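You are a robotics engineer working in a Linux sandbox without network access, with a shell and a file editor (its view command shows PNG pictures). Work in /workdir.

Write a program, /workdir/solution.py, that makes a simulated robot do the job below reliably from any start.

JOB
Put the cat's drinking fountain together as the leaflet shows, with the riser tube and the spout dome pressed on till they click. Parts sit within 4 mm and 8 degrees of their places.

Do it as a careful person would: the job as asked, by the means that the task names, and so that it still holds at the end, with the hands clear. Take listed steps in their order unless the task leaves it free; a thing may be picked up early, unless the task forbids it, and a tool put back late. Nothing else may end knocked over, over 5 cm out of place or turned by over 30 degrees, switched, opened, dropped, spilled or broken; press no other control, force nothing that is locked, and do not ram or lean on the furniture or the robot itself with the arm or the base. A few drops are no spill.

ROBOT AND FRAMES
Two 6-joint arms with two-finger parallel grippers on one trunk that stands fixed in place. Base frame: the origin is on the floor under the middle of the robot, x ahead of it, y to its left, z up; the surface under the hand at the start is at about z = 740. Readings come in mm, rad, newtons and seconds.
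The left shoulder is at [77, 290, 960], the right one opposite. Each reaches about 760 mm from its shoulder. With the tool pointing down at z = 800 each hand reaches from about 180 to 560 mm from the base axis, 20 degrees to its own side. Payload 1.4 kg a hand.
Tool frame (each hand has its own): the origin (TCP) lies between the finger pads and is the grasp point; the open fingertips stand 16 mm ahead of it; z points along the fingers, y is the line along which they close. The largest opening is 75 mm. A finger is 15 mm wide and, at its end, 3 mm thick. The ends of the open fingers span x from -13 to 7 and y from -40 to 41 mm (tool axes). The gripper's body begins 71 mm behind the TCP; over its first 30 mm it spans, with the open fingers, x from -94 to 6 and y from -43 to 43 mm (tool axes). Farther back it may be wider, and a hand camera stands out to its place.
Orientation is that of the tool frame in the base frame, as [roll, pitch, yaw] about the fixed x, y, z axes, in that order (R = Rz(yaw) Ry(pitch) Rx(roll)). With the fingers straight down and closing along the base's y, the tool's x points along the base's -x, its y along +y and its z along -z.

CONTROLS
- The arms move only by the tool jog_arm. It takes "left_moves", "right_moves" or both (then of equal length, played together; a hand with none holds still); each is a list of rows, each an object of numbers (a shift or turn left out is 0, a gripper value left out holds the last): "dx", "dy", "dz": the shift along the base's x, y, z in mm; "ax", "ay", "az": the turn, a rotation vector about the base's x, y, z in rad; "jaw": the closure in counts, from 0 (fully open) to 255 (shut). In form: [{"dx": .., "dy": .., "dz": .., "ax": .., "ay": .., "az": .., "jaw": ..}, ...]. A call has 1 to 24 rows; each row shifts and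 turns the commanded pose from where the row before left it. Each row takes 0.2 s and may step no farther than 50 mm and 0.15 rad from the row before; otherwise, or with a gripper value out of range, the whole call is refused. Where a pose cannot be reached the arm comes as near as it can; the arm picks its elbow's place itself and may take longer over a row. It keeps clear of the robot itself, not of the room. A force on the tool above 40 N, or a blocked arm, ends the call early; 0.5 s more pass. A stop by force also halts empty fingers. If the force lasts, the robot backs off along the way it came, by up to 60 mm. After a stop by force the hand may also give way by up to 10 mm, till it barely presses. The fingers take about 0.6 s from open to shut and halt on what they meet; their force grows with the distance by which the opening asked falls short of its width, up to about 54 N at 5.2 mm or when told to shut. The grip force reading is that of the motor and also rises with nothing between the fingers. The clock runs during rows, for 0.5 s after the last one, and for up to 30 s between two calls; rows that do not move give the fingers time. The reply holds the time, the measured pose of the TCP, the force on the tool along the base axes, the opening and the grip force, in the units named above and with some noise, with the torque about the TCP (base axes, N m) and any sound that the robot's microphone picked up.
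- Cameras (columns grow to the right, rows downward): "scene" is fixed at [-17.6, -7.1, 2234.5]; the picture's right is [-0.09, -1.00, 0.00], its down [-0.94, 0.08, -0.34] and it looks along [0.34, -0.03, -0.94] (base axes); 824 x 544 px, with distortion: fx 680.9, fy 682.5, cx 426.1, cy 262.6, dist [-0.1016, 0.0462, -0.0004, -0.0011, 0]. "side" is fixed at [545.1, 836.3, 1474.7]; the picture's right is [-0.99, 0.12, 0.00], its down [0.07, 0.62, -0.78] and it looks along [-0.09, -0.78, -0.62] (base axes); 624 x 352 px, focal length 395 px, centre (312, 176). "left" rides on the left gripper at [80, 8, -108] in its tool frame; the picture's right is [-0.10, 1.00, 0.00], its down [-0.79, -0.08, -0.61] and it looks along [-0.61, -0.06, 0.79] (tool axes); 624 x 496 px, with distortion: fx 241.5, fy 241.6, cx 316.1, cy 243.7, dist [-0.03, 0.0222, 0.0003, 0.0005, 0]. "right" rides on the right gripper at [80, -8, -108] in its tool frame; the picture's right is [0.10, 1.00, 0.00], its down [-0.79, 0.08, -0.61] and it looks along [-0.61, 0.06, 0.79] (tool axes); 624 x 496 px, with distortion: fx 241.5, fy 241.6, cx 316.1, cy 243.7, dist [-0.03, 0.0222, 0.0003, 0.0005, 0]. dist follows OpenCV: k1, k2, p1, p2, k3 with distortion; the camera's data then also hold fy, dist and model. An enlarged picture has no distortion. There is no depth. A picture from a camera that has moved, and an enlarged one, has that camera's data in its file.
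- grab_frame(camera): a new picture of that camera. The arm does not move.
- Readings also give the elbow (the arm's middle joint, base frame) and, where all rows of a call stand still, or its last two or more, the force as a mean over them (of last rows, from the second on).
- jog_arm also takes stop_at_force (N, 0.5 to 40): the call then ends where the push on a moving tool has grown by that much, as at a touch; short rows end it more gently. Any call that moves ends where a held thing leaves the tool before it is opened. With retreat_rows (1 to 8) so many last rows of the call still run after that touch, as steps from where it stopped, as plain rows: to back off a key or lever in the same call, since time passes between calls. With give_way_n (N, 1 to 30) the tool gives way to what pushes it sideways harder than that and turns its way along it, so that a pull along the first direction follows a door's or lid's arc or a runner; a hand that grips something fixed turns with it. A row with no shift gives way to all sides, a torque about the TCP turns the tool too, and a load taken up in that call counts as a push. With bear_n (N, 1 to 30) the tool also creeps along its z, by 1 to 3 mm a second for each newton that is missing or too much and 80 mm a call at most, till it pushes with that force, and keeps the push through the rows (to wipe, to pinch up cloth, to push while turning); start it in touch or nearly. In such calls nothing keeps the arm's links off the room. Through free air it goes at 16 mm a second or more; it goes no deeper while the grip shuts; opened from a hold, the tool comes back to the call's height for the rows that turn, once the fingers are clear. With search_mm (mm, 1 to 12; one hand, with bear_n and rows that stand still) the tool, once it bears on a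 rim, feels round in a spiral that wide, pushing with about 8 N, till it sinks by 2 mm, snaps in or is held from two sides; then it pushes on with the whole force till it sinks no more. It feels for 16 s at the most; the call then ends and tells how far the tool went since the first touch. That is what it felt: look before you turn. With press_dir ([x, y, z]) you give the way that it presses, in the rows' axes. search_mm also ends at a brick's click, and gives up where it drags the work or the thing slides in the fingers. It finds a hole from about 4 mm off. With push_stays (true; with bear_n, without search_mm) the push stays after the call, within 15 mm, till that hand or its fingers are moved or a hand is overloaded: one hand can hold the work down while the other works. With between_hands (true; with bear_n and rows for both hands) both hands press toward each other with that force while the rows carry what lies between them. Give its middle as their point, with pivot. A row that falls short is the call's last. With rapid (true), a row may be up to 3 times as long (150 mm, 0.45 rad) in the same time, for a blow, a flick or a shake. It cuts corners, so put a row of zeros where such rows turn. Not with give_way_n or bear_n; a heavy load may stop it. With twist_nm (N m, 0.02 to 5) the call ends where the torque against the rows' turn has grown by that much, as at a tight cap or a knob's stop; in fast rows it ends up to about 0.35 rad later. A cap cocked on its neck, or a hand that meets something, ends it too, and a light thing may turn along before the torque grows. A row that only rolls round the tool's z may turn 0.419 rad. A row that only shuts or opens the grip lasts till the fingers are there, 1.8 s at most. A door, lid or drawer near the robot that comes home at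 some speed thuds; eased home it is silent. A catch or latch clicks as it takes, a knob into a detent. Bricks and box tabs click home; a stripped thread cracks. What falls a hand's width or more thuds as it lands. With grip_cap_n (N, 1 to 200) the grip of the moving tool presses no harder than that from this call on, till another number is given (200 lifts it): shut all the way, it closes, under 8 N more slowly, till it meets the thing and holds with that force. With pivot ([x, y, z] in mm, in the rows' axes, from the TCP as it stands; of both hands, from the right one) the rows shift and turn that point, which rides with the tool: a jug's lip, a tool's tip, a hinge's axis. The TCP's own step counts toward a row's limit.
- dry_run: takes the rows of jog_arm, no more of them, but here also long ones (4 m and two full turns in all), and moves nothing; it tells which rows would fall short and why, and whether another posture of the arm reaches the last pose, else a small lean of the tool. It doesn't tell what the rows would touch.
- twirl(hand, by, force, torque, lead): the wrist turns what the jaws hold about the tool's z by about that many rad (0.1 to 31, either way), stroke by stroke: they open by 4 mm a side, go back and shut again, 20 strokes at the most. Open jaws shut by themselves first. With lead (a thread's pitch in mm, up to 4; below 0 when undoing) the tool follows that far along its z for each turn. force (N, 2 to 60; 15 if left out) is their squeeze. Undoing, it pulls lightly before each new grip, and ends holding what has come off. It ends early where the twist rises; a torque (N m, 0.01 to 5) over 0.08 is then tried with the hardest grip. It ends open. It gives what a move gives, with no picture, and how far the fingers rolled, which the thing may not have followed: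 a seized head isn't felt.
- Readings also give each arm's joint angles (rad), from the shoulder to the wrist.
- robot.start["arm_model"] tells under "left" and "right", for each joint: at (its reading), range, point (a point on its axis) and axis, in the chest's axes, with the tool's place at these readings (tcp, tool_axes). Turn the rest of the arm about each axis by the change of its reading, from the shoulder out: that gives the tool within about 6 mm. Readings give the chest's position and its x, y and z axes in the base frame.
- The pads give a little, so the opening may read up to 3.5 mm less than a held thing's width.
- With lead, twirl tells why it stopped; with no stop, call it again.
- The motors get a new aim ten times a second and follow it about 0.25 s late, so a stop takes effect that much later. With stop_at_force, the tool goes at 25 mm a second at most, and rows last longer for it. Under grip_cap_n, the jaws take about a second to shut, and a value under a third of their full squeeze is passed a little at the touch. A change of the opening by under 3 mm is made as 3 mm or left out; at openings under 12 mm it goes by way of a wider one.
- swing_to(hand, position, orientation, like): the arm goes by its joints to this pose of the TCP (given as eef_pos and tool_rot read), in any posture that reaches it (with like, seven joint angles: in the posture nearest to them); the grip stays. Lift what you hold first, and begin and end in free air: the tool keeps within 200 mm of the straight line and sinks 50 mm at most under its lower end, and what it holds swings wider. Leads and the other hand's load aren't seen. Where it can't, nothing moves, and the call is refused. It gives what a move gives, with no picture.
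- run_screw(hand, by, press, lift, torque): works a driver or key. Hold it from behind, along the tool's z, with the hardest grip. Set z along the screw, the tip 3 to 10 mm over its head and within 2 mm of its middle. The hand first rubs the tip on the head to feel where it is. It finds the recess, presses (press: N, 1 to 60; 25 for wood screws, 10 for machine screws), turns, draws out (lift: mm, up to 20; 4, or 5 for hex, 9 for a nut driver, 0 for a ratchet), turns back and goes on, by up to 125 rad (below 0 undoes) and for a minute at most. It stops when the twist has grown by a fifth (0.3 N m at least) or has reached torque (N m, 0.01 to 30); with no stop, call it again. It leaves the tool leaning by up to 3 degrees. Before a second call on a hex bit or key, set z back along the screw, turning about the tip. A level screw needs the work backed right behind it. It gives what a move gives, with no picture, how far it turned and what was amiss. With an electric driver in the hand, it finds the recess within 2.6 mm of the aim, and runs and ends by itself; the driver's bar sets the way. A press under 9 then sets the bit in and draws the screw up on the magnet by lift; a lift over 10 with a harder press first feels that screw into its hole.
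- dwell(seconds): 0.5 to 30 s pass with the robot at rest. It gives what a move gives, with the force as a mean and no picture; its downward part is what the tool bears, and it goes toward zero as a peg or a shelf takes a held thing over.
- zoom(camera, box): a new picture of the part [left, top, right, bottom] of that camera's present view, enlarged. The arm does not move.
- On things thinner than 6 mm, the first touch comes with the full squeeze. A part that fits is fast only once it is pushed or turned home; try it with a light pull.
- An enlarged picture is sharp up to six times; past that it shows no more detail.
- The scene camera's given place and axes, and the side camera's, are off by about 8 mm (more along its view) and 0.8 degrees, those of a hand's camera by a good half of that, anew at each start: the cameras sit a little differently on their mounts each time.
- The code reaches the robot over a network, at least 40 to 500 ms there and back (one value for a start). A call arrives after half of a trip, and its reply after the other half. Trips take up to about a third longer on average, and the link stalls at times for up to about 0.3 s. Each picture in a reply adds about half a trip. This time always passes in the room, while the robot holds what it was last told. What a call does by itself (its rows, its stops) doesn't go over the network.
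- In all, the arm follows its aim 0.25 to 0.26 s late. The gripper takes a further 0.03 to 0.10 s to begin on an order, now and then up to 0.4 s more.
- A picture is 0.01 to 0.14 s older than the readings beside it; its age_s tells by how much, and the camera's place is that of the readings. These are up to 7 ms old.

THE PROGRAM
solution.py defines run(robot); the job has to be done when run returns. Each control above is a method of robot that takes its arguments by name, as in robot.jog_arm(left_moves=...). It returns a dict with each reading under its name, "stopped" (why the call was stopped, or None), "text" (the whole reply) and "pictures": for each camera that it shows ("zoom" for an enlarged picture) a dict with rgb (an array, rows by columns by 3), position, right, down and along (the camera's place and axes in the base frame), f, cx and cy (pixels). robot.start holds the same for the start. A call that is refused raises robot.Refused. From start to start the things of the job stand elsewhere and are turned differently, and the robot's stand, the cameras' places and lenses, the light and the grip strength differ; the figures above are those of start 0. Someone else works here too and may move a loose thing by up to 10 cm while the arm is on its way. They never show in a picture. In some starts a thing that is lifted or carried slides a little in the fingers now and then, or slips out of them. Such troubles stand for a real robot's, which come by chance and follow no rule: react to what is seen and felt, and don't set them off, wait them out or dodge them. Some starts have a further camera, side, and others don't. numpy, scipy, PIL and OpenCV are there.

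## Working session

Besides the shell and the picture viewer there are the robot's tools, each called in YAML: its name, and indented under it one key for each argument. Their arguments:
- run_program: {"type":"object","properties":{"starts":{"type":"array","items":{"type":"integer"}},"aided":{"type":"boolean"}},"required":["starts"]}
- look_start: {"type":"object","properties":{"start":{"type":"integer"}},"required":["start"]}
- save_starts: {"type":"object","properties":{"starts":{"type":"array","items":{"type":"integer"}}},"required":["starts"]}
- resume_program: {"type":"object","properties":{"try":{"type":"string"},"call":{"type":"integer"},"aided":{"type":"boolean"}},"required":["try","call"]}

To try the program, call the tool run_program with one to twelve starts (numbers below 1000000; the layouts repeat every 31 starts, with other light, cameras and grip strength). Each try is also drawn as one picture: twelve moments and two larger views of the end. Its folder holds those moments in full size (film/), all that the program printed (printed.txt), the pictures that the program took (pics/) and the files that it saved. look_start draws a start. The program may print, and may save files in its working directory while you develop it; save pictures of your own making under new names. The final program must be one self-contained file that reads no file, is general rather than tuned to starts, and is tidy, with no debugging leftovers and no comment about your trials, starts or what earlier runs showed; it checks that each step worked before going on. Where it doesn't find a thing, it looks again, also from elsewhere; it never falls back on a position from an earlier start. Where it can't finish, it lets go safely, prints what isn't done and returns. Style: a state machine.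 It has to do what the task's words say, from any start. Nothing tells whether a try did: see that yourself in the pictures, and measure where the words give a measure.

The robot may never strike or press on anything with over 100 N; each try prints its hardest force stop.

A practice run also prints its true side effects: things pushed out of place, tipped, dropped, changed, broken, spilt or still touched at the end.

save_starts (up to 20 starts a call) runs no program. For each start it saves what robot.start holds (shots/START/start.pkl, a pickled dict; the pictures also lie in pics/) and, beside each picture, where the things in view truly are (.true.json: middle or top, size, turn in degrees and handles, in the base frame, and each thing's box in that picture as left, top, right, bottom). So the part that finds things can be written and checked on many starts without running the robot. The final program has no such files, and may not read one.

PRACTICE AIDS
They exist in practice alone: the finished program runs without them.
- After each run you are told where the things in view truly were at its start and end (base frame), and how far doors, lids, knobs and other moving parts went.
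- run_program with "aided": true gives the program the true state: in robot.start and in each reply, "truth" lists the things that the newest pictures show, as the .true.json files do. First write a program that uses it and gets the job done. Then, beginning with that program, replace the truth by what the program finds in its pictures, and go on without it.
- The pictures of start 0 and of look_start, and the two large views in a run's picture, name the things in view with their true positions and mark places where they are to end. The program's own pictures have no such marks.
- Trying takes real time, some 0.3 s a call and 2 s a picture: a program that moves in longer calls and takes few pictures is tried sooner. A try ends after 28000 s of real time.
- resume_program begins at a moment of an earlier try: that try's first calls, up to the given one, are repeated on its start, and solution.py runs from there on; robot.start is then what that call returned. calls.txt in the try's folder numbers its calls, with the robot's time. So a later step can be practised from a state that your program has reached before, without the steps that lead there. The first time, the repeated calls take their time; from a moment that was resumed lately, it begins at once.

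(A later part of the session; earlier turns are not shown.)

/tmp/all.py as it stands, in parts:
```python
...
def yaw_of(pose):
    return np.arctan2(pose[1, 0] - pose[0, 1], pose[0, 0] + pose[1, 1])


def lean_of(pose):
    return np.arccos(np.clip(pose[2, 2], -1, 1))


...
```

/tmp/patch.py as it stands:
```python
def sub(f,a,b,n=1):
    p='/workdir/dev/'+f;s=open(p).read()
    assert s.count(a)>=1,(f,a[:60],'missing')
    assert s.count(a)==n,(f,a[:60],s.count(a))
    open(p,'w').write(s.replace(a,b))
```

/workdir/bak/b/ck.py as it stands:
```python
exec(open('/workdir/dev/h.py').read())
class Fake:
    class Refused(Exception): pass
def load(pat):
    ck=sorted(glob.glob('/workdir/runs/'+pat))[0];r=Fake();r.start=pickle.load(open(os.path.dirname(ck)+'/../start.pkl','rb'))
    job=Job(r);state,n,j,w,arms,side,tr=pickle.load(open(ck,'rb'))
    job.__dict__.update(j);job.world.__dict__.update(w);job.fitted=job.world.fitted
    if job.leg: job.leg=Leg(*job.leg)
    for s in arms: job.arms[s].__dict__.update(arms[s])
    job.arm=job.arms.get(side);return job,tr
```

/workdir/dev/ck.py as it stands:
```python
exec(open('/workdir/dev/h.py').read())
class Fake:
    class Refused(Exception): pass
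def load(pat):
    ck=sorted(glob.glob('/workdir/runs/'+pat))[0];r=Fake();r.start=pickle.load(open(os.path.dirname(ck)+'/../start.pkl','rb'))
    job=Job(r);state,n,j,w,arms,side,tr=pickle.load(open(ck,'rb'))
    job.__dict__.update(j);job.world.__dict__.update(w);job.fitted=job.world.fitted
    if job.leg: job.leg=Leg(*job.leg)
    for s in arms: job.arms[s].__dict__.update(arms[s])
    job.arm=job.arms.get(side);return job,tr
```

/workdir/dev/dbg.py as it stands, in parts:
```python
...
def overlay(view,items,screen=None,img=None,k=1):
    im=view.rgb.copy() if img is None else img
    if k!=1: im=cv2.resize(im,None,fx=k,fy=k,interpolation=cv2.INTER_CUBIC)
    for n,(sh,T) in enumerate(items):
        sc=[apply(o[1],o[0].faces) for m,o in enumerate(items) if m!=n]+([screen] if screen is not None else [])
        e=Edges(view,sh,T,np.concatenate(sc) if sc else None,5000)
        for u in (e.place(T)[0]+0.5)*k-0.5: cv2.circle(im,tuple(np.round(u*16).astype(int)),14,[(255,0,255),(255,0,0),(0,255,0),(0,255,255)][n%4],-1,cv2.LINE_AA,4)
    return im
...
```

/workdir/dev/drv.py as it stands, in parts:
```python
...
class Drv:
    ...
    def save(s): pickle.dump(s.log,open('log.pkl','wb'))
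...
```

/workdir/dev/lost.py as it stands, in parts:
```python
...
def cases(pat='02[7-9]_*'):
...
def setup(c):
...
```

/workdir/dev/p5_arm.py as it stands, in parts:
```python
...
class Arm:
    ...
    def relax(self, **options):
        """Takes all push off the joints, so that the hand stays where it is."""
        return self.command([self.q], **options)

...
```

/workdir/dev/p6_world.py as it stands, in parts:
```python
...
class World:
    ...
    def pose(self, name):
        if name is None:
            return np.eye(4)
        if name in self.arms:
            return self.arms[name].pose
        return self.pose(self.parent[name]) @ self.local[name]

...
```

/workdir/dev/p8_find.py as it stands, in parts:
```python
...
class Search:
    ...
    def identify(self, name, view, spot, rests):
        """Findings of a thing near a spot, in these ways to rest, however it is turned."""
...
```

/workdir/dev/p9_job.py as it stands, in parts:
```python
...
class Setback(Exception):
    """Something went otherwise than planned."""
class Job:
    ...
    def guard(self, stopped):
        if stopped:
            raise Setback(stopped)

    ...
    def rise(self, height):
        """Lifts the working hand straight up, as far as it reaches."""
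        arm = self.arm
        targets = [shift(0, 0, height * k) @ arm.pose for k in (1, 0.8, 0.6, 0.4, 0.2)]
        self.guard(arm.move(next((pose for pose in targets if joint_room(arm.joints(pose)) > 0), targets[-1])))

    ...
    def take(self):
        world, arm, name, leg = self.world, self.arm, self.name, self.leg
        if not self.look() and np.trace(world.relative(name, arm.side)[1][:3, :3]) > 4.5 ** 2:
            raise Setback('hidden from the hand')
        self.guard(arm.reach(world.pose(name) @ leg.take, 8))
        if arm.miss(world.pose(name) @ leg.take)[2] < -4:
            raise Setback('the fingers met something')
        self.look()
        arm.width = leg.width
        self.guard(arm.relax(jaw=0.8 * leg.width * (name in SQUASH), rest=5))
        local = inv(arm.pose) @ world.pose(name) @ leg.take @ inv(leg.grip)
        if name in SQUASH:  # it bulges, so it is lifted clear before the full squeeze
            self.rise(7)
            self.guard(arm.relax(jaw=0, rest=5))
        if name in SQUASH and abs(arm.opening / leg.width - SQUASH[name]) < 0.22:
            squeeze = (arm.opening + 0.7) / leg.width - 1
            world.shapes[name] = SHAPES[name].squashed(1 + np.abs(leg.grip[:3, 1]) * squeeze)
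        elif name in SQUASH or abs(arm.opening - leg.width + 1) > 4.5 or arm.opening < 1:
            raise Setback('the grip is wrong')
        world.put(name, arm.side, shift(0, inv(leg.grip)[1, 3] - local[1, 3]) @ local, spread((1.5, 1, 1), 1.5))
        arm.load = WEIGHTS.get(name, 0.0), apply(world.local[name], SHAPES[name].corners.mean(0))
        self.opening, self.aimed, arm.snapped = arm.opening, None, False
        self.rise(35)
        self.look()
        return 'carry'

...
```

```bash
cd /workdir; cat > /tmp/p2.py <<'P'
exec(open('/tmp/patch.py').read())
sub('p9_job.py','''        self.guard(arm.relax(jaw=0.8 * leg.width * (name in SQUASH), rest=5))
        local = inv(arm.pose) @ world.pose(name) @ leg.take @ inv(leg.grip)
        if name in SQUASH:  # it bulges, so it is lifted clear before the full squeeze
            self.rise(7)
            self.guard(arm.relax(jaw=0, rest=5))
''','''        self.guard(arm.relax(jaw=0, rest=5))
''')
sub('p9_job.py','''            raise Setback('the grip is wrong')
''','''            raise Setback('the grip is wrong')
        local = inv(arm.pose) @ world.pose(name) @ leg.take @ inv(leg.grip)
''')
P
python /tmp/p2.py; sed -n '/^== #84 .*recover/,/^== #150 .*recover/p' runs/034_start68/log.txt | grep -v "see .* \(deck\|plate\|cover\|foam\|filter\|dome\|stand\|riser\|tank\) " | grep -v "^  KNOW\|VOTE\|left {}\|right {}" | cut -c1-185
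```

```text
== #84 t=140 real=321 recover pump true c=[300.0, 192.0, 763.0] yaw=-12.0 tilt=0 z=[740.0, 786.0] | est [280.3 191.2 832.1] yaw -6.2 lean 1.2
  #88 move l [ 0.0  0.0 39.4  0.0  0.0  0.0] -> [-0.9  0.3 -1.7  0.2  0.1  0.2] F [ 0.9 -0.4 -0.3] calls 1 
== #88 t=146 real=326 survey pump 
  #92 IDENT left pump spot [304. 192. 763.] worth 0.69 [294. 191. 773.] yaw -59 lean 180 3.6s
  #92 see left pump m=0.75 sh=1.00 d=[ 0.0 -0.0 -0.0  0.0  0.0  0.0] sd=[25.0 25.0 25.0 10.0 10.0 10.0] 0.4s
== #92 t=151 real=342 inspect pump 
  #94 see left pump m=0.66 sh=1.00 d=[-2.1  0.2 -0.2 -0.0  0.8 -0.1] sd=[1.3 0.9 1.0 0.6 0.5 0.4] 0.4s
== #94 t=158 real=350 inspect pump 
== #94 t=158 real=350 choose pump true c=[300.0, 192.0, 763.0] yaw=-12.0 tilt=0 z=[740.0, 786.0] | est [294.1 191.2 773.8] yaw -6.1 lean 179.2
== #94 t=158 real=350 plan pump 
== #94 t=158 real=356 approach pump 
  #96 see left pump m=0.67 sh=1.00 d=[-0.5 -0.3  0.5  0.3 -0.2  0.1] sd=[0.4 0.4 0.6 0.3 0.3 0.2] 0.1s
  #97 move l [  0.5   0.3 -26.2   0.8  -0.0  -0.0] -> [ 0.9  0.5 -0.4 -0.0 -0.3  0.1] F [-0.1  0.1  0. ] calls 1 
== #97 t=170 real=370 take pump true c=[300.0, 192.0, 763.0] yaw=-12.0 tilt=0 z=[740.0, 786.0] | est [293.5 191.1 774.3] yaw -43.9 lean 179.2
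  #98 see left pump m=0.47 sh=1.00 d=[-1.2 -0.3 -0.2  0.2  0.0 -0.1] sd=[0.9 0.6 0.5 0.3 0.3 0.3] 0.1s
  #99 move l [  1.2   0.8 -36.6   0.0  -0.5   0.0] -> [-0.1  0.6 -0.3  0.2 -0.0  0.2] F [0.1 0.6 0. ] calls 1 
  #100 see left pump m=0.65 sh=1.00 d=[-0.9 -0.3 -0.9 -0.0  0.1 -0.1] sd=[0.9 0.6 0.5 0.2 0.3 0.2] 0.0s
  #102 move l [ 0.0  0.0 35.0  0.0  0.0  0.0] -> [-2.5  0.1 -0.6  0.0  0.3  0.1] F [-0.5 -0.4 -1.4] calls 1 
  #103 see left pump m=0.65 sh=0.90 d=[ 0.1  0.1  0.4  0.1  0.0 -0.3] sd=[1.0 1.3 1.3 1.5 1.5 1.5] 0.1s
== #103 t=176 real=382 carry pump true c=[303.0, 192.0, 799.0] yaw=-12.0 tilt=0 z=[775.0, 822.0] | est [295.  190.9 809.8] yaw -116.3 lean 179.3
== #105 t=184 real=396 set_down pump 
  #106 see left pump m=0.49 sh=0.86 d=[ 1.5 -0.1 -2.1  0.1 -3.2 -1.7] sd=[1.1 1.1 1.2 1.7 1.7 1.3] 0.1s
  #107 move l [ -1.2  -1.0 -22.9  -0.3   4.0   1.6] -> [-3.4 -0.5  0.3 -0.0  0.8  0.0] F [-0.3 -1.  -0.1] calls 1 
  #108 move l [-3.4 -0.5 -8.7 -0.0  0.8  0.0] -> [-3.4  1.6 -8.0  1.0  0.6 -0.4] F [-0.9  1.2  5.1] calls 1 
  #111 move l [ 0.0  0.0 50.0  0.0  0.0  0.0] -> [ 1.9  0.6 -0.1  0.0 -0.1 -0.1] F [ 1.5  0.  -1.4] calls 1 
  #112 see left pump m=0.34 sh=1.00 d=[-1.4 -0.2  0.2 -0.0  0.0  0.8] sd=[1.6 1.6 0.5 0.2 0.2 2.1] 0.3s
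== #112 t=191 real=410 plan pump 
== #112 t=191 real=410 approach pump 
  #115 see left pump m=0.55 sh=1.00 d=[-2.1  0.3  0.1  0.2 -0.0  1.2] sd=[1.6 1.6 0.6 0.2 0.2 2.1] 0.2s
  #116 move l [  1.0  -2.2 -25.9  -0.7  -0.8   1.3] -> [-1.7  1.0 -0.2  0.3 -0.2 -0.2] F [-1.1  1.3  1.1] calls 1 
== #116 t=204 real=427 take pump true c=[313.0, 235.0, 758.0] yaw=167.0 tilt=90 z=[740.0, 776.0] | est [307.1 245.8 758. ] yaw -13.4 lean 90.1
  #117 see left pump m=0.58 sh=1.00 d=[-0.0 -0.6  0.2  0.1 -0.0 -0.1] sd=[0.6 0.7 0.6 0.2 0.3 0.5] 0.1s
  #118 move l [ -0.9   0.2 -27.8   0.3  -0.4  -0.2] -> [-6.7  6.4 -7.1  1.9  1.7 -0.2] F [-0.4  0.5  1.8] calls 1 
  #119 move l [-6.7  6.4 -7.1  1.9  1.7 -0.2] -> [-6.6  6.5 -7.1  1.8  1.6 -0.2] F [0.4 0.7 1.6] calls 1 
  #120 move l [-6.6  6.5 -7.1  1.8  1.6 -0.2] -> [-6.6  6.5 -7.1  1.8  1.6 -0.2] F [-0.4  0.3  1.9] calls 1 
!! setback the fingers met something
== #120 t=208 real=434 recover pump true c=[313.0, 235.0, 758.0] yaw=167.0 tilt=90 z=[740.0, 776.0] | est [307.1 245.6 758.1] yaw -13.3 lean 90.2
  #121 move l [  0.0   0.0 121.7   0.0   0.0   0.0] -> [-0.9 -0.5  1.8 -0.4 -0.2  0.4] F [-0.1  0.4 -0.9] calls 1 
== #121 t=211 real=439 survey pump 
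== #121 t=211 real=439 inspect pump 
  #124 see left pump m=0.73 sh=1.00 d=[ 0.3 -0.1 -0.8  0.1  0.1  0.2] sd=[1.2 1.2 0.9 0.3 0.3 0.3] 0.1s
== #124 t=221 real=451 inspect pump 
== #124 t=221 real=451 choose pump true c=[313.0, 235.0, 758.0] yaw=167.0 tilt=90 z=[740.0, 776.0] | est [307.4 245.4 757.9] yaw -13.3 lean 90.3
== #124 t=221 real=451 plan pump 
== #124 t=221 real=453 approach pump 
  #127 see left pump m=0.53 sh=1.00 d=[-0.0  0.2  0.1  0.1  0.0 -0.0] sd=[0.4 0.4 0.5 0.2 0.2 0.2] 0.1s
  #128 move l [  1.1  -0.1 -25.8  -0.3  -0.1   0.1] -> [ 0.8 -2.8 -0.3 -0.4 -0.5 -0.2] F [-1.1 -0.2 -0.1] calls 1 
== #128 t=234 real=467 take pump true c=[313.0, 235.0, 758.0] yaw=167.0 tilt=90 z=[740.0, 776.0] | est [307.3 245.6 757.9] yaw -13.3 lean 90.3
  #129 see left pump m=0.63 sh=1.00 d=[-0.2 -1.5  0.3 -0.1  0.0 -0.3] sd=[0.6 0.7 0.5 0.2 0.2 0.2] 0.0s
  #130 move l [  1.0  -4.3 -28.7  -0.6  -0.5  -0.4] -> [-8.2  7.6 -7.3  1.6  1.5 -0.2] F [-0.8  1.7  1.5] calls 1 
  #131 move l [-8.2  7.6 -7.3  1.6  1.5 -0.2] -> [-8.2  7.7 -4.8  2.1  2.0 -0.1] F [ 0.8 -0.4  0.9] calls 1 
  #132 move l [-8.2  7.7 -4.8  2.1  2.0 -0.1] -> [-8.4  8.0 -5.1  2.1  2.0 -0.1] F [0.7 0.2 2. ] calls 1 
!! setback the fingers met something
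== #132 t=238 real=473 recover pump true c=[314.0, 235.0, 758.0] yaw=168.0 tilt=90 z=[740.0, 776.0] | est [307.2 245.3 758. ] yaw -13.3 lean 90.3
  #133 move l [  0.0   0.0 123.8   0.0   0.0   0.0] -> [ 0.0 -2.5  1.4 -0.5 -0.7  0.1] F [-0.6 -0.5 -0.1] calls 1 
== #133 t=241 real=475 survey pump 
== #133 t=241 real=475 inspect pump 
  #135 see left pump m=0.65 sh=1.00 d=[ 2.1 -0.9 -1.6 -0.0  0.6  0.9] sd=[1.4 0.9 0.9 0.2 0.3 0.2] 0.2s
== #135 t=244 real=481 inspect pump 
== #135 t=244 real=481 choose pump true c=[314.0, 235.0, 758.0] yaw=168.0 tilt=90 z=[740.0, 776.0] | est [311.1 244.3 757.6] yaw -12.6 lean 90.2
== #135 t=244 real=481 plan pump 
== #136 t=253 real=492 approach pump 
  #139 see right pump m=0.65 sh=1.00 d=[-2.9  1.1 -0.1 -0.1  0.2 -0.1] sd=[1.1 1.0 0.6 0.3 0.3 0.4] 0.1s
  #140 move r [ -2.2   7.6 -19.2   1.0   0.1  -0.5] -> [-1.0  1.1  0.2  0.0  0.0  0.3] F [-0.5 -1.5  1.6] calls 1 
== #140 t=264 real=506 take pump true c=[314.0, 235.0, 758.0] yaw=168.0 tilt=90 z=[740.0, 776.0] | est [308.3 243.9 757.4] yaw -13.3 lean 90.1
  #141 see right pump m=0.60 sh=1.00 d=[-1.0  1.9  2.0  0.3 -0.2  0.0] sd=[1.0 0.9 1.1 0.3 0.2 0.4] 0.1s
  #142 move r [ -2.5   1.3 -34.5   0.2  -0.1   0.3] -> [-1.0  2.2  3.0  0.2 -0.1  0.1] F [ 0.4 -0.8  1. ] calls 1 
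  #143 move r [-1.0  2.2  3.0  0.2 -0.1  0.1] -> [-1.0  1.7  1.6  0.3 -0.1  0.1] F [-1.  -0.4 -1.1] calls 1 
  #144 move r [-1.0  1.7  1.6  0.3 -0.1  0.1] -> [-1.2 -1.2 -0.5 -0.3  0.3  0.0] F [-0.3 -0.5 -0.6] calls 1 
  #145 see right pump m=0.58 sh=1.00 d=[-0.4  1.3  3.3  0.2 -0.2  0.1] sd=[1.1 0.9 1.3 0.3 0.2 0.3] 0.2s
  #147 move r [ 0.0  0.0 35.0  0.0  0.0  0.0] -> [ 1.1  2.7  6.8  0.7 -0.3 -0.1] F [-0.4 -0.6 -0.7] calls 1 
  #148 see right pump m=0.55 sh=0.90 d=[-0.3 -1.4 -0.5  0.2 -0.2 -0.0] sd=[1.0 1.3 1.3 1.5 1.5 1.5] 0.2s
== #148 t=271 real=520 carry pump true c=[313.0, 232.0, 785.0] yaw=168.0 tilt=91 z=[766.0, 803.0] | est [308.  241.1 787.4] yaw -13.2 lean 89.8
!! setback stopped in row 5 (right hand): the held thing left the tool; the commanded pose is now the measured one
== #150 t=279 real=532 recover pump true c=[423.0, 165.0, 763.0] yaw=-141.0 tilt=0 z=[740.0, 786.0] | est [453.3  -5.4 974.5] yaw -106.8 lean 52.1
```

```bash
cd /workdir; for s in 50 68 69 71 78; do echo "#### $s"; grep -E "IDENT|setback|recover|choose (pump|filter)|TRUTH moved pump" runs/034_start$s/log.txt | awk '/recover/{f=1} f' | cut -c1-175 | head -24; done; cat /tmp/t11.py /tmp/mm.py
```

```text
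#### 50
== #77 t=128 real=289 recover pump true c=[326.0, 229.0, 763.0] yaw=-167.0 tilt=0 z=[740.0, 786.0] | est [328.7 232.4 778.1] yaw -167.1 lean 0.7
  #85 IDENT left pump spot [336. 236. 763.] worth 0.70 [328. 233. 774.] yaw -15 lean 179 4.0s
== #87 t=148 real=323 choose pump true c=[326.0, 229.0, 763.0] yaw=-167.0 tilt=0 z=[740.0, 786.0] | est [327.9 232.5 773.5] yaw -16.8 lean 179.4
  !! TRUTH moved pump [327.0, 226.0, 763.0] -165.0 -> [316.0, 229.0, 763.0] -172.0 #96
!! setback the fingers met something
== #97 t=191 real=382 recover pump true c=[315.0, 229.0, 763.0] yaw=-173.0 tilt=0 z=[740.0, 786.0] | est [327.8 232.2 774.1] yaw 137.7 lean 179.4
== #100 t=198 real=392 choose pump true c=[313.0, 229.0, 763.0] yaw=-173.0 tilt=0 z=[740.0, 786.0] | est [315.3 233.4 773.9] yaw 151.7 lean 179.6
  !! TRUTH moved pump [343.0, 237.0, 762.0] 173.0 -> [345.0, 239.0, 762.0] 58.0 #114
  !! TRUTH moved pump [345.0, 239.0, 762.0] 60.0 -> [345.0, 239.0, 762.0] 75.0 #116
  !! TRUTH moved pump [345.0, 239.0, 762.0] 75.0 -> [346.0, 239.0, 762.0] 5.0 #128
  !! TRUTH moved pump [460.0, 396.0, 763.0] -1.0 -> [468.0, 399.0, 763.0] -2.0 #135
  !! TRUTH moved pump [469.0, 401.0, 763.0] -1.0 -> [470.0, 416.0, 758.0] 3.0 #138
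!! setback not where expected: pump
== #139 t=274 real=514 recover pump 
  #143 IDENT left pump spot [476. 420. 763.] worth 0.81 [469. 433. 779.] yaw 3 lean 152 6.0s
== #145 t=289 real=540 choose pump true c=[470.0, 416.0, 758.0] yaw=3.0 tilt=151 z=[729.0, 787.0] | est [469.4 433.2 778. ] yaw 2.3 lean 151.9
== #205 t=412 real=738 choose pump true c=[393.0, -8.0, 767.0] yaw=89.0 tilt=0 z=[744.0, 790.0] | est [396.3  -3.9 744.3] yaw 89.5 lean 0.3
!! setback not where expected: deck
== #207 t=418 real=747 recover foam true c=[389.0, 145.0, 755.0] yaw=-99.0 tilt=0 z=[740.0, 770.0] | est [390.3 149.5 739.8] yaw 82.7 lean 0.4
  #211 IDENT left deck spot [504. 272. 752.] worth 0.86 [523. 275. 740.] yaw 172 lean 0 1.2s
== #377 t=710 real=1386 choose filter true c=[450.0, -8.0, 806.0] yaw=89.0 tilt=0 z=[797.0, 815.0] | est [455.3  -3.  796.9] yaw -90.1 lean 0.4
#### 68
== #84 t=140 real=321 recover pump true c=[300.0, 192.0, 763.0] yaw=-12.0 tilt=0 z=[740.0, 786.0] | est [280.3 191.2 832.1] yaw -6.2 lean 1.2
  #92 IDENT left pump spot [304. 192. 763.] worth 0.69 [294. 191. 773.] yaw -59 lean 180 3.6s
== #94 t=158 real=350 choose pump true c=[300.0, 192.0, 763.0] yaw=-12.0 tilt=0 z=[740.0, 786.0] | est [294.1 191.2 773.8] yaw -6.1 lean 179.2
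!! setback the fingers met something
== #120 t=208 real=434 recover pump true c=[313.0, 235.0, 758.0] yaw=167.0 tilt=90 z=[740.0, 776.0] | est [307.1 245.6 758.1] yaw -13.3 lean 90.2
== #124 t=221 real=451 choose pump true c=[313.0, 235.0, 758.0] yaw=167.0 tilt=90 z=[740.0, 776.0] | est [307.4 245.4 757.9] yaw -13.3 lean 90.3
!! setback the fingers met something
== #132 t=238 real=473 recover pump true c=[314.0, 235.0, 758.0] yaw=168.0 tilt=90 z=[740.0, 776.0] | est [307.2 245.3 758. ] yaw -13.3 lean 90.3
== #135 t=244 real=481 choose pump true c=[314.0, 235.0, 758.0] yaw=168.0 tilt=90 z=[740.0, 776.0] | est [311.1 244.3 757.6] yaw -12.6 lean 90.2
!! setback stopped in row 5 (right hand): the held thing left the tool; the commanded pose is now the measured one
== #150 t=279 real=532 recover pump true c=[423.0, 165.0, 763.0] yaw=-141.0 tilt=0 z=[740.0, 786.0] | est [453.3  -5.4 974.5] yaw -106.8 lean 52.1
  #158 IDENT right pump spot [428. 176. 763.] worth 0.42 [414. 160. 740.] yaw -142 lean 0 5.3s
  #158 IDENT right pump spot [428. 176. 763.] worth 0.66 [427. 149. 765.] yaw 91 lean 78 40.1s
  #164 IDENT left pump spot [420. 164. 763.] worth 0.56 [416. 161. 772.] yaw 59 lean 179 10.9s
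  #164 IDENT left pump spot [420. 164. 763.] worth 0.56 [416. 161. 772.] yaw 58 lean 179 34.5s
  #165 IDENT left pump spot [400. 164. 810.] worth 0.56 [416. 162. 772.] yaw 36 lean 179 5.2s
  #165 IDENT left pump spot [400. 164. 810.] worth 0.56 [416. 162. 772.] yaw 37 lean 179 30.1s
== #167 t=396 real=766 choose pump true c=[423.0, 165.0, 763.0] yaw=-141.0 tilt=0 z=[740.0, 786.0] | est [414.6 161.1 773.1] yaw -55.9 lean 179.7
  !! TRUTH moved pump [481.0, 243.0, 762.0] -179.0 -> [483.0, 244.0, 758.0] -179.0 #181
  !! TRUTH moved pump [513.0, 231.0, 763.0] 166.0 -> [512.0, 222.0, 758.0] 163.0 #203
!! setback not where expected: pump
== #205 t=468 real=928 recover pump 
  #210 IDENT left pump spot [516. 212. 763.] worth 0.69 [501. 205. 779.] yaw 163 lean 152 3.1s
== #212 t=484 real=967 choose pump true c=[512.0, 222.0, 758.0] yaw=163.0 tilt=151 z=[729.0, 787.0] | est [501.5 205.  777.8] yaw 164.2 lean 151.9
#### 69
== #58 t=90 real=223 recover tank true c=[506.0, 87.0, 782.0] yaw=-106.0 tilt=0 z=[740.0, 825.0] | est [517.4  73.5 812.3] yaw -111.3 lean 1.4
  #66 IDENT left tank spot [524.  56. 782.] worth 0.65 [501.  87. 740.] yaw 74 lean 0 2.0s
  #66 IDENT left tank spot [524.  56. 782.] worth 0.65 [501.  87. 740.] yaw 74 lean 0 7.8s
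  #67 IDENT left tank spot [519.  74. 782.] worth 0.78 [502.  87. 740.] yaw -105 lean 0 1.3s
  !! TRUTH moved pump [381.0, -25.0, 763.0] -135.0 -> [361.0, 3.0, 763.0] -135.0 #110
  !! TRUTH moved pump [361.0, 3.0, 763.0] -135.0 -> [350.0, 19.0, 763.0] -135.0 #111
!! setback not where expected: pump
== #111 t=194 real=404 recover pump 
  !! TRUTH moved pump [350.0, 19.0, 763.0] -135.0 -> [340.0, 32.0, 763.0] -135.0 #112
  #115 IDENT left pump spot [336.  28. 763.] worth 0.73 [334.  32. 774.] yaw -56 lean 179 5.3s
== #117 t=207 real=429 choose pump true c=[340.0, 32.0, 763.0] yaw=-135.0 tilt=0 z=[740.0, 786.0] | est [333.9  32.2 774.5] yaw -6.7 lean 179.6
  !! TRUTH moved pump [392.0, -158.0, 763.0] 142.0 -> [390.0, -155.0, 762.0] -165.0 #134
  !! TRUTH moved pump [393.0, -155.0, 763.0] -169.0 -> [394.0, -155.0, 762.0] -63.0 #136
  !! TRUTH moved pump [394.0, -155.0, 762.0] -63.0 -> [395.0, -154.0, 762.0] 69.0 #148
  !! TRUTH moved pump [375.0, 220.0, 767.0] -135.0 -> [384.0, 232.0, 763.0] -136.0 #154
  !! TRUTH moved pump [384.0, 232.0, 763.0] -136.0 -> [387.0, 238.0, 763.0] -136.0 #155
  !! TRUTH moved pump [390.0, 237.0, 762.0] -138.0 -> [398.0, 228.0, 758.0] -145.0 #158
!! setback not where expected: pump
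== #159 t=291 real=559 recover pump 
  #164 IDENT left pump spot [396. 236. 763.] worth 0.73 [398. 219. 779.] yaw -145 lean 152 2.9s
== #166 t=309 real=582 choose pump true c=[398.0, 228.0, 758.0] yaw=-145.0 tilt=151 z=[729.0, 787.0] | est [399.  219.1 778. ] yaw -144.9 lean 151.7
  !! TRUTH moved pump [507.0, 75.0, 768.0] -180.0 -> [507.0, 75.0, 768.0] 180.0 #218
  !! TRUTH moved pump [507.0, 75.0, 768.0] 180.0 -> [507.0, 74.0, 767.0] -180.0 #221
== #223 t=412 real=762 choose pump true c=[507.0, 74.0, 767.0] yaw=-180.0 tilt=0 z=[744.0, 790.0] | est [499.9  72.6 745.5] yaw -179.8 lean 0.4
#### 71
== #127 t=213 real=460 recover pump true c=[338.0, 250.0, 763.0] yaw=153.0 tilt=0 z=[740.0, 786.0] | est [309.7 269.5 856.4] yaw 124.5 lean 0.6
  #135 IDENT left pump spot [340. 244. 763.] worth 0.71 [338. 245. 740.] yaw 152 lean 0 2.8s
== #137 t=231 real=486 choose pump true c=[338.0, 250.0, 763.0] yaw=153.0 tilt=0 z=[740.0, 786.0] | est [338.  245.  739.6] yaw 151.6 lean 0.3
  !! TRUTH moved pump [338.0, 250.0, 763.0] 153.0 -> [257.0, 250.0, 763.0] 152.0 #138
!! setback not where expected: pump
== #139 t=236 real=494 recover pump 
  #143 IDENT left pump spot [256. 252. 763.] worth 0.58 [257. 248. 773.] yaw 123 lean 178 3.0s
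  #143 IDENT left pump spot [256. 252. 763.] worth 0.59 [257. 248. 773.] yaw 123 lean 178 19.6s
  #144 IDENT left pump spot [336. 241. 763.] worth 0.00 [357. 287. 779.] yaw 172 lean 152 5.3s
  #144 IDENT left pump spot [336. 241. 763.] worth 0.01 [351. 296. 765.] yaw -170 lean 77 14.9s
== #146 t=280 real=577 choose pump true c=[257.0, 250.0, 763.0] yaw=152.0 tilt=0 z=[740.0, 786.0] | est [256.7 248.3 771.9] yaw 122.4 lean 178.5
!! setback no clear way
== #157 t=313 real=631 recover pump true c=[256.0, 252.0, 797.0] yaw=153.0 tilt=0 z=[774.0, 820.0] | est [256.8 248.5 808.8] yaw 63.2 lean 178.8
== #160 t=319 real=642 choose pump true c=[256.0, 252.0, 907.0] yaw=153.0 tilt=0 z=[884.0, 930.0] | est [256.4 248.3 919.4] yaw 141.2 lean 177.5
  #184 IDENT left pump spot [260. 248. 763.] worth 0.55 [257. 248. 740.] yaw -29 lean 0 3.3s
  #184 IDENT left pump spot [260. 248. 763.] worth 0.53 [265. 263. 758.] yaw -29 lean 90 17.8s
  #185 IDENT left pump spot [254. 244. 763.] worth 0.55 [257. 248. 740.] yaw -29 lean 0 3.0s
  #185 IDENT left pump spot [254. 244. 763.] worth 0.61 [258. 248. 773.] yaw -101 lean 179 15.2s
  #186 IDENT left pump spot [160. 284. 763.] worth 0.24 [142. 287. 761.] yaw 103 lean 87 4.0s
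  #186 IDENT left pump spot [160. 284. 763.] worth 0.50 [145. 289. 781.] yaw 97 lean 135 13.8s
  #187 IDENT left pump spot [164. 232. 763.] worth 0.35 [153. 246. 762.] yaw 89 lean 90 3.2s
  #187 IDENT left pump spot [164. 232. 763.] worth 0.56 [143. 204. 773.] yaw 84 lean 106 13.9s
  #193 IDENT right pump spot [248. 244. 763.] worth 0.79 [257. 249. 740.] yaw 150 lean 0 4.7s
== #195 t=462 real=931 choose pump true c=[257.0, 251.0, 763.0] yaw=153.0 tilt=0 z=[740.0, 786.0] | est [257.4 248.4 740.2] yaw 151.0 lean 0.4
#### 78
== #65 t=106 real=259 recover pump 
  #69 IDENT left pump spot [424. 248. 763.] worth 0.71 [427. 246. 772.] yaw 59 lean 179 3.0s
== #71 t=119 real=281 choose pump true c=[429.0, 243.0, 763.0] yaw=-127.0 tilt=0 z=[740.0, 786.0] | est [427.2 246.2 772.1] yaw 43.5 lean 179.3
  !! TRUTH moved pump [431.0, 283.0, 762.0] 145.0 -> [432.0, 283.0, 762.0] 106.0 #85
  !! TRUTH moved pump [432.0, 283.0, 762.0] 105.0 -> [432.0, 283.0, 762.0] 58.0 #87
  !! TRUTH moved pump [432.0, 283.0, 762.0] 58.0 -> [433.0, 283.0, 762.0] 170.0 #99
  !! TRUTH moved pump [472.0, 344.0, 772.0] 164.0 -> [485.0, 346.0, 763.0] 164.0 #105
  !! TRUTH moved pump [485.0, 346.0, 763.0] 164.0 -> [496.0, 348.0, 763.0] 163.0 #106
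  !! TRUTH moved pump [495.0, 346.0, 762.0] 162.0 -> [495.0, 333.0, 758.0] 162.0 #109
!! setback not where expected: pump
== #110 t=199 real=430 recover pump 
  #114 IDENT left pump spot [492. 328. 763.] worth 0.77 [488. 327. 779.] yaw 163 lean 152 3.2s
== #116 t=215 real=455 choose pump true c=[495.0, 333.0, 758.0] yaw=162.0 tilt=151 z=[729.0, 787.0] | est [488.6 326.8 778.1] yaw 163.7 lean 151.8
  !! TRUTH moved pump [477.0, 295.0, 763.0] 89.0 -> [486.0, 295.0, 764.0] 89.0 #151
== #179 t=327 real=632 choose pump true c=[400.0, 18.0, 767.0] yaw=104.0 tilt=0 z=[744.0, 790.0] | est [397.4  21.3 744.6] yaw 104.7 lean 0.4
== #326 t=577 real=1187 choose filter true c=[456.0, 33.0, 806.0] yaw=104.0 tilt=0 z=[797.0, 815.0] | est [452.8  35.8 797.2] yaw -75.2 lean 0.3
exec(open('/workdir/dev/lost.py').read())
import time
C=cases();ims=[]
for i in map(int,sys.argv[2:]):
    c=C[i];job,s,view,tr=setup(c);name=c['name'];line='%d %s %s %s true tilt %s |'%(i,c['run'][4:],c['source'],name,tr['tilt']);F=[];w=job.world
    for rests in(RESTS[name]+FALLS[name],leanings(name)):
        t0=time.time();R=list(s.identify(name,view,c['spot'],rests));F+=R
        if R:
            r=max(R,key=lambda f:f.worth*f.length**.3)
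            co=apply(r.pose,SHAPES[name].corners);line+=' %.2f/%.0f lean %.0f d%s %.0fs;'%(r.worth,r.length,deg(lean_of(r.pose)),((co.min(0)+co.max(0))/2-tr['centre']).round().astype(int),time.time()-t0)
        if any(f.worth>.66 for f in F): break
    best=max(F,key=lambda f:f.worth*f.length**.3)
    if sys.argv[1]=='p' and best.worth>.45 and name!='tank':
        w.put(name,None,best.pose,best.cov);t0=time.time()
        for th in(False,True):
            leg=Planner(w,name,thorough=th).route(w.pose('tank')@PLACES[name])
            if leg: break
        line+=' ROUTE %s %.0fs'%(leg and (th,leg.side,leg.final,'tool lean %.0f'%(180-deg(lean_of(best.pose@leg.take)))),time.time()-t0)
    print(line,flush=True)
    im=Image.fromarray(overlay(view,[(SHAPES[name],best.pose)]) if best else view.rgb);im.save('/tmp/c%d.png'%i)
import sys
from PIL import Image,ImageDraw
ids=sys.argv[1:];cols=4;W=Image.new('RGB',(cols*380,(len(ids)+cols-1)//cols*302))
    im=Image.open('/tmp/c%s.png'%i);im.thumbnail((380,302));ImageDraw.Draw(im).text((4,4),i,fill=(255,255,0));W.paste(im,(k%cols*380,k//cols*302))
W.save('/tmp/m.png')
```

```bash
cd /workdir; cat dev/p3_parts.py
```

```text
# ---------------------------------------------------------------- the parts
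# Each frame has its origin in the middle of the underside; +y points to the riser's side.

TABLE = 740.0
AXIS_Y = 36.0
LEAFLET_FACE = shift(0, -95.5) @ turn('x', rad(-28))
GREY, DARK, BLUE = (0, 0, 1), (-0.7, -0.3, 0), (-0.7, 0, 0.7)


def tray(half_x, half_y, radius, low, high, wall, floor, closed=True):
    return loft([(half_x, half_y, radius, low), (half_x, half_y, radius, high),
                 (half_x - wall, half_y - wall, radius - wall, high),
                 (half_x - wall, half_y - wall, radius - wall, floor)], arc=5, caps=(closed, True))


def collar(radius, low, high):
    return lathe([(radius, low), (radius, high), (8.8, high), (8.8, low)], (0, AXIS_Y))


def make_shapes():
    wall = [(2.9, 0), (1.45, 0.39), (0.39, 1.45), (0, 2.9)]
    wall += [(1.5 - 1.5 * np.cos(a), 83.5 + 1.5 * np.sin(a)) for a in np.linspace(0, np.pi, 7)] + [(3, 4)]
    tank = [loft([(85 - inset, 75 - inset, 7.8 - inset, z) for inset, z in wall], arc=5)]
    tank += [ridge(1.4, 34.7, 4, 12.2, (s * 24.2, 14.75)) for s in (-1, 1)]
    tank += [ridge(24, 1.4, 4, 12.2, (0, y)) for y in (-18.6, 7.8, 48.1)]
    tank += [ridge(4, 2.6, 4, 53.8, (s * 79, t * 50)) for s in (-1, 1) for t in (-1, 1)]
    cover = loft([(26.5, 35.5, 0.1, 37.5), (26.5, 35.5, 0.1, 0), (29, 38, 1.2, 0), (29, 38, 1.2, 40)])
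    deck = [tray(80.5, 70.5, 5, 0, 9, 3, 3), collar(14, 3, 24)]
    deck += [ridge(37.2, 1.3, 3, 8.3, (0, -28 + s * 25.2)) for s in (-1, 1)]
    deck += [ridge(1.3, 15.1, 3, 8.3, (s * 47.2, -28)) for s in (-1, 1)]
    dome = lathe([(12.3, 0), (12.3, 16), (25, 16.01), (25, 24.8), (16, 31.5), (6, 34)], caps=(True, True), arc=9)
    board = loft([(210, 1, 0, z) for z in np.linspace(0, 300, 16)], arc=1)
    return {
        'tank': Shape(tank),
        'pump': Shape([soft_block(22, 18, 34, 1.7), lathe([(5, 34), (5, 43.6), (4, 46)], (0, 8), (False, True))],
                      [wall_mark(k * 5.05, 1.3, -18, 10, 27, 1) for k in range(-3, 4)], DARK, 2.0),
        'foam': Shape([soft_block(22, 11, 30, 1.5)], (), (0.3, 0.6, -0.7), 2.0),
        'cover': Shape([cover], [ring_mark(8.75, 40, (0, 21.25))], (-0.7, 0.7, 0.2), 2.0),
        'riser': Shape([lathe([(5.3, 0), (8, 0), (8, 85), (5.3, 85), (5.3, 0.01)])], (), BLUE, 2.0),
        'deck': Shape(deck),
        'filter': Shape([soft_block(45, 23, 18, 1.0)],
                        [box_mark(12.5, 17.9, 18.5, (k * 28, 0)) for k in (-1, 0, 1)], GREY, 2.0),
        'plate': Shape([tray(85, 75, 8, 6, 16, 3, 9, False), collar(16, 9, 27)],
                       [box_mark(1.5, 15, 9.2, (k * 8.75, -40)) for k in range(-4, 5)]),
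        'dome': Shape([dome], [ring_mark(3.5, 34)], BLUE, 2.0),
        'stand': Shape([soft_block(65, 25, 8, 1.2), lathe([(7.6, 8), (7.6, 18)], (40, 0), (False, True))],
                       (), (-0.3, 0, 0.7)),
        'leaflet': Shape([apply(LEAFLET_FACE, board)], (), GREY, 6.0),
    }


SHAPES = make_shapes()

# The leaflet's steps, each with its part's place in the tank's frame.
PLACES = {'pump': shift(0, 28, 4), 'foam': shift(0, -5.5, 4), 'cover': shift(0, 14.75, 4),
          'riser': shift(0, AXIS_Y, 38), 'deck': shift(0, 0, 54), 'filter': shift(0, -28, 57),
          'plate': shift(0, 0, 79), 'dome': shift(0, AXIS_Y, 108)}
FIXTURES = ('stand', 'leaflet')
ROUND_PARTS = ('riser', 'dome')
# Into how many equal turns about its axis a thing looks and fits the same.
SYMMETRY = dict.fromkeys(SHAPES, 1) | {'foam': 2, 'filter': 2} | dict.fromkeys(ROUND_PARTS, 24)


def symmetry(name, rest):
    """Into how many equal turns about the upright a part that rests so looks the same."""
    return SYMMETRY[name] if abs(rest[2, 2]) > 0.99 else 1


def resting(name, axis, degrees, spin=0):
    """A part's pose when it lies so spun and tipped on a level at height 0, with its middle over the origin."""
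    tipped = turn(axis, rad(degrees)) @ turn('z', rad(spin))
    corners = apply(tipped, SHAPES[name].corners)
    middle = (corners.min(0) + corners.max(0)) / 2
    return shift(-middle[0], -middle[1], -corners[:, 2].min()) @ tipped


def leanings(name):
    """Poses, about 20 degrees apart, in which a fallen part may lean on other things."""
    most = {'tank': 18, 'deck': 54, 'plate': 54, 'filter': 90, 'foam': 90, 'riser': 72}.get(name, 162)
    return [resting(name, 'y', tilt, spin) for tilt in range(18, most + 1, 18)
            for spin in np.arange(0, 360 / SYMMETRY[name], 22 / np.sin(rad(tilt)))]


# The ways in which a thing may stand (riser and dome also on the drying stand), and lie after a fall.
RESTS = {name: [np.eye(4)] for name in SHAPES}
RESTS |= {'riser': [shift(0, 0, 6)], 'dome': [shift(0, 0, 2), resting('dome', 'y', 53)]}
SIDEWAYS = [('x', 90), ('y', 90), ('x', -90), ('y', -90)]
FALLS = {'pump': SIDEWAYS + [('x', 152)], 'cover': SIDEWAYS + [('x', 180)], 'foam': SIDEWAYS[:2],
         'riser': [('y', 90)], 'dome': [('y', 90), ('y', 180)]}
FALLS = {name: [resting(name, *way) for way in FALLS.get(name, ())] for name in SHAPES}
# Foam and riser are the same either way up: the pose that turns them over.
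FLIPS = {'foam': shift(0, 0, 30) @ turn('y', np.pi), 'riser': shift(0, 0, 85) @ turn('y', np.pi)}

# ---------------------------------------------------------------- the hand
# Cross-sections of a finger in the tool's frame: z, x from, x to, y from, y to.
FINGER = np.array([(-62, -92, 7.7, 2.5, 24), (-54, -80, 7.7, 2.2, 22.6), (-40, -56, 7, 1.4, 17.8),
                   (-20, -37.2, 7.4, 1.1, 8.3), (0, -19.3, 5.2, 0, 5.4), (10, -11.2, 6, 0, 3.3),
                   (16, -5.6, 5, 0, 2.6)])
TIP = 16.0
WIDEST = 75.0


def finger_solids(opening, fat=0.0):
    solids = []
    for side in (1, -1):
        loops = []
        for z, x0, x1, y0, y1 in FINGER:
            x0, x1, y0, y1 = x0 - fat, x1 + fat, y0 + opening / 2 - fat, y1 + opening / 2 + fat
            loop = np.array([(x1, y0, z), (x1, y1, z), (x0, y1 - 0.1 * (y1 - y0), z), (x0, y0, z)])
            loops.append(((loop + (0, 0, fat)) * (1, side, 1))[::side])
        solids.append(skin([np.tile(loops[0].mean(0), (4, 1)), *loops, np.tile(loops[-1].mean(0), (4, 1))]))
    return solids


HAND_BODY = loft([(53, 70, 0, -100), (53, 70, 0, -57)], (-43, 0), 1)
HAND_WRIST = loft([(45, 45, 0, -250), (45, 45, 0, -100)], (-44, 0), 1)
HAND_CAMERA = loft([(55, 24, 0, -145), (55, 24, 0, -100)], (58, 0), 1)
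LINK = loft([(45, 42, 0, -50), (45, 42, 0, 290)], arc=1)
TRUNK = loft([(140, 400, 0, 850), (140, 400, 0, 930)], arc=1)


def hand_faces(opening):
    return np.concatenate([*finger_solids(opening, 0.9), HAND_BODY, HAND_WRIST, HAND_CAMERA])
```

```bash
cd /workdir; cat > /tmp/t22.py <<'P'
exec(open('/workdir/dev/lost.py').read())
import time
C=[c for c in cases('03[34]_*') if c['name']=='pump'];done=set()
for i,c in enumerate(C):
    if (c['run'],c['n']) in done or c['k']>1: continue
    done.add((c['run'],c['n']))
    job,s,view,tr=setup(c);name=c['name']
    R=list(s.identify(name,view,c['spot'],RESTS[name]+FALLS[name]));R.sort(key=lambda f:-f.worth*f.length**.3)
    out=[];got=set()
    for r in R:
        key=round(deg(lean_of(r.pose))/15)
        if key not in got: got.add(key);out.append('%.2f/%.0f=%.2f lean %.0f yaw %.0f'%(r.worth,r.length,r.worth*r.length**.3,deg(lean_of(r.pose)),deg(yaw_of(r.pose))))
    print(i,c['run'][4:],c['n'],'true tilt',tr['tilt'],tr['yaw'],'|',' ; '.join(out[:3]),flush=True)
    up=[r for r in R if lean_of(r.pose)<.2]
    Image.fromarray(overlay(view,[(SHAPES[name],up[0].pose)]) if up and len(sys.argv)>1 else view.rgb).save('/tmp/c%d.png'%i)
P
OMP_NUM_THREADS=1 python /tmp/t22.py | grep -v " see "
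```

```text
0 start50 85 true tilt 0 -167.0 | 0.70/341=4.02 lean 179 yaw -14 ; 0.56/397=3.38 lean 0 yaw -166 ; 0.58/285=3.15 lean 107 yaw -164
1 start50 143 true tilt 151 3.0 | 0.81/268=4.33 lean 152 yaw 3 ; 0.56/273=2.99 lean 119 yaw -175 ; 0.48/222=2.42 lean 106 yaw 60
2 start68 92 true tilt 0 -12.0 | 0.69/340=3.99 lean 180 yaw -57 ; 0.55/670=3.88 lean 0 yaw -12 ; 0.64/285=3.51 lean 107 yaw -9
3 start68 158 true tilt 0 -141.0 | 0.43/167=2.01 lean 162 yaw -100 ; 0.42/174=1.99 lean 0 yaw -142 ; 0.43/123=1.83 lean 106 yaw -146
9 start68 210 true tilt 151 163.0 | 0.69/297=3.79 lean 152 yaw 162 ; 0.52/284=2.83 lean 123 yaw -16 ; 0.52/280=2.83 lean 57 yaw 163
10 start69 115 true tilt 0 -135.0 | 0.73/372=4.29 lean 179 yaw -51 ; 0.63/432=3.88 lean 0 yaw 46 ; 0.49/403=2.97 lean 90 yaw 46
11 start69 164 true tilt 151 -145.0 | 0.72/201=3.55 lean 152 yaw -145 ; 0.64/206=3.16 lean 29 yaw 35 ; 0.57/183=2.73 lean 114 yaw 29
12 start71 135 true tilt 0 153.0 | 0.71/396=4.28 lean 0 yaw 152 ; 0.74/341=4.28 lean 180 yaw -74 ; 0.70/285=3.84 lean 106 yaw 151
13 start71 143 true tilt 0 152.0 | 0.58/372=3.45 lean 178 yaw 122 ; 0.55/433=3.42 lean 0 yaw 151 ; 0.44/404=2.67 lean 90 yaw 151
17 start71 184 true tilt 0 153.0 | 0.54/369=3.18 lean 90 yaw -29 ; 0.44/670=3.06 lean 0 yaw 150 ; 0.51/284=2.77 lean 104 yaw -40
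26 start78 69 true tilt 0 -127.0 | 0.71/339=4.08 lean 179 yaw 60 ; 0.63/394=3.79 lean 0 yaw 54 ; 0.49/370=2.88 lean 90 yaw 55
27 start78 114 true tilt 151 162.0 | 0.77/260=4.10 lean 152 yaw 163 ; 0.52/274=2.80 lean 123 yaw -14 ; 0.46/229=2.33 lean 101 yaw 116
```

```bash
cd /workdir; python - <<'P'
from PIL import Image,ImageDraw
import numpy as np
ids=[0,2,3,10,12,13,17,26];W=Image.new('RGB',(4*380,2*302))
for k,i in enumerate(ids):
    im=Image.open('/tmp/c%s.png'%i);w,h=im.size;im=im.crop((w*.2,h*.2,w*.8,h*.8)).resize((380,302));a=(np.array(im)/255.)**.6*255;im=Image.fromarray(a.astype('u1'));ImageDraw.Draw(im).text((4,4),str(i),fill=(255,255,0));W.paste(im,(k%4*380,k//4*302))
W.save('/tmp/m.png')
P
sed -n 60,132p dev/p2_shape.py
```

```text
def wall_mark(x, half_x, y, low, high, shade):
    """A light (shade 1) or dark (-1) rectangle on a wall that faces -y."""
    return np.array([(x - half_x, y, low), (x + half_x, y, low),
                     (x + half_x, y, high), (x - half_x, y, high)], float), shade


class Shape:
    """A rigid body: its triangles, and points along every line that may show as an edge.
    tint is the mix of red, green and blue in which it stands out from its background; only a
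    shaded body shows the edges between its faces."""

    def __init__(self, solids, marks=(), tint=(0, 0, 1), step=3.0, shaded=True):
        self.faces = np.concatenate(solids)
        self.corners = np.unique(self.faces.reshape(-1, 3).round(2), axis=0)
        lines = []
        for solid in solids:
            normals = np.cross(solid[:, 1] - solid[:, 0], solid[:, 2] - solid[:, 0])
            normals /= norm(normals)[:, None]
            waiting = {}
            for face, normal in zip(solid.round(4) + 0.0, normals):
                for k in range(3):
                    a, b = face[k], face[k - 2]
                    other = waiting.pop((*b, *a), None)
                    if other is None:
                        waiting[(*a, *b)] = normal
                    elif other @ normal < 0.9995 and np.cross(normal, other) @ (b - a) > 0:
                        lines.append((a, b, normal, other, 0))
        for mark, shade in marks:
            normal = np.cross(mark[1] - mark[0], mark[2] - mark[1])
            normal /= norm(normal)
            lines += [(a, b, normal, normal, shade) for a, b in zip(mark, np.roll(mark, -1, 0))]
        rows = []
        for a, b, first, second, shade in lines:
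            length = norm(b - a)
            count = max(1, int(round(length / step)))
            for k in range(count):
                rows.append(np.r_[a + (b - a) * (k + 0.5) / count, (b - a) / length, first, second,
                                  shade, length / count])
        rows = np.array(rows)
        self.points, self.along, self.first, self.second = np.split(rows[:, :12], 4, 1)
        self.shade, self.length = rows[:, 12], rows[:, 13]
        self.is_sharp = shaded & (np.einsum('ij,ij->i', self.first, self.second) < 0.77)
        self.tint = np.tile(np.float32(tint), (len(rows), 1))

    def squashed(self, scale):
        """A copy of a block that is scaled along its axes."""
        block = copy.copy(self)
        block.faces, block.corners, block.points = self.faces * scale, self.corners * scale, self.points * scale
        return block

    def joined(self, other, pose):
        """A copy with another shape fixed to it at a pose."""
        whole = copy.copy(self)
        for field, values in vars(other).items():
            if field in ('faces', 'corners', 'points'):
                values = apply(pose, values)
            elif field in ('along', 'first', 'second'):
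                values = values @ pose[:3, :3].T
            setattr(whole, field, np.concatenate([getattr(self, field), values]))
        return whole

    def edges_seen(self, eye, up):
        """Indices of the edge points that show from eye in light from up, which of them are outline,
        and on which side (1 left, -1 right) the body or its lighter face lies."""
        lighter = (self.first - self.second) @ up
        shade = self.shade + np.sign(lighter) * (self.is_sharp & (np.abs(lighter) > 0.45))
        first = np.einsum('ij,ij->i', self.first, eye - self.points) > 0
        second = np.einsum('ij,ij->i', self.second, eye - self.points) > 0
        index = np.flatnonzero((first != second) | ((shade != 0) & first))
        index = index[~hidden(self.faces, eye, self.points[index], 0.25)]
        outline = first[index] != second[index]
        return index, outline, np.where(outline, np.where(first[index], 1, -1), shade[index])
```

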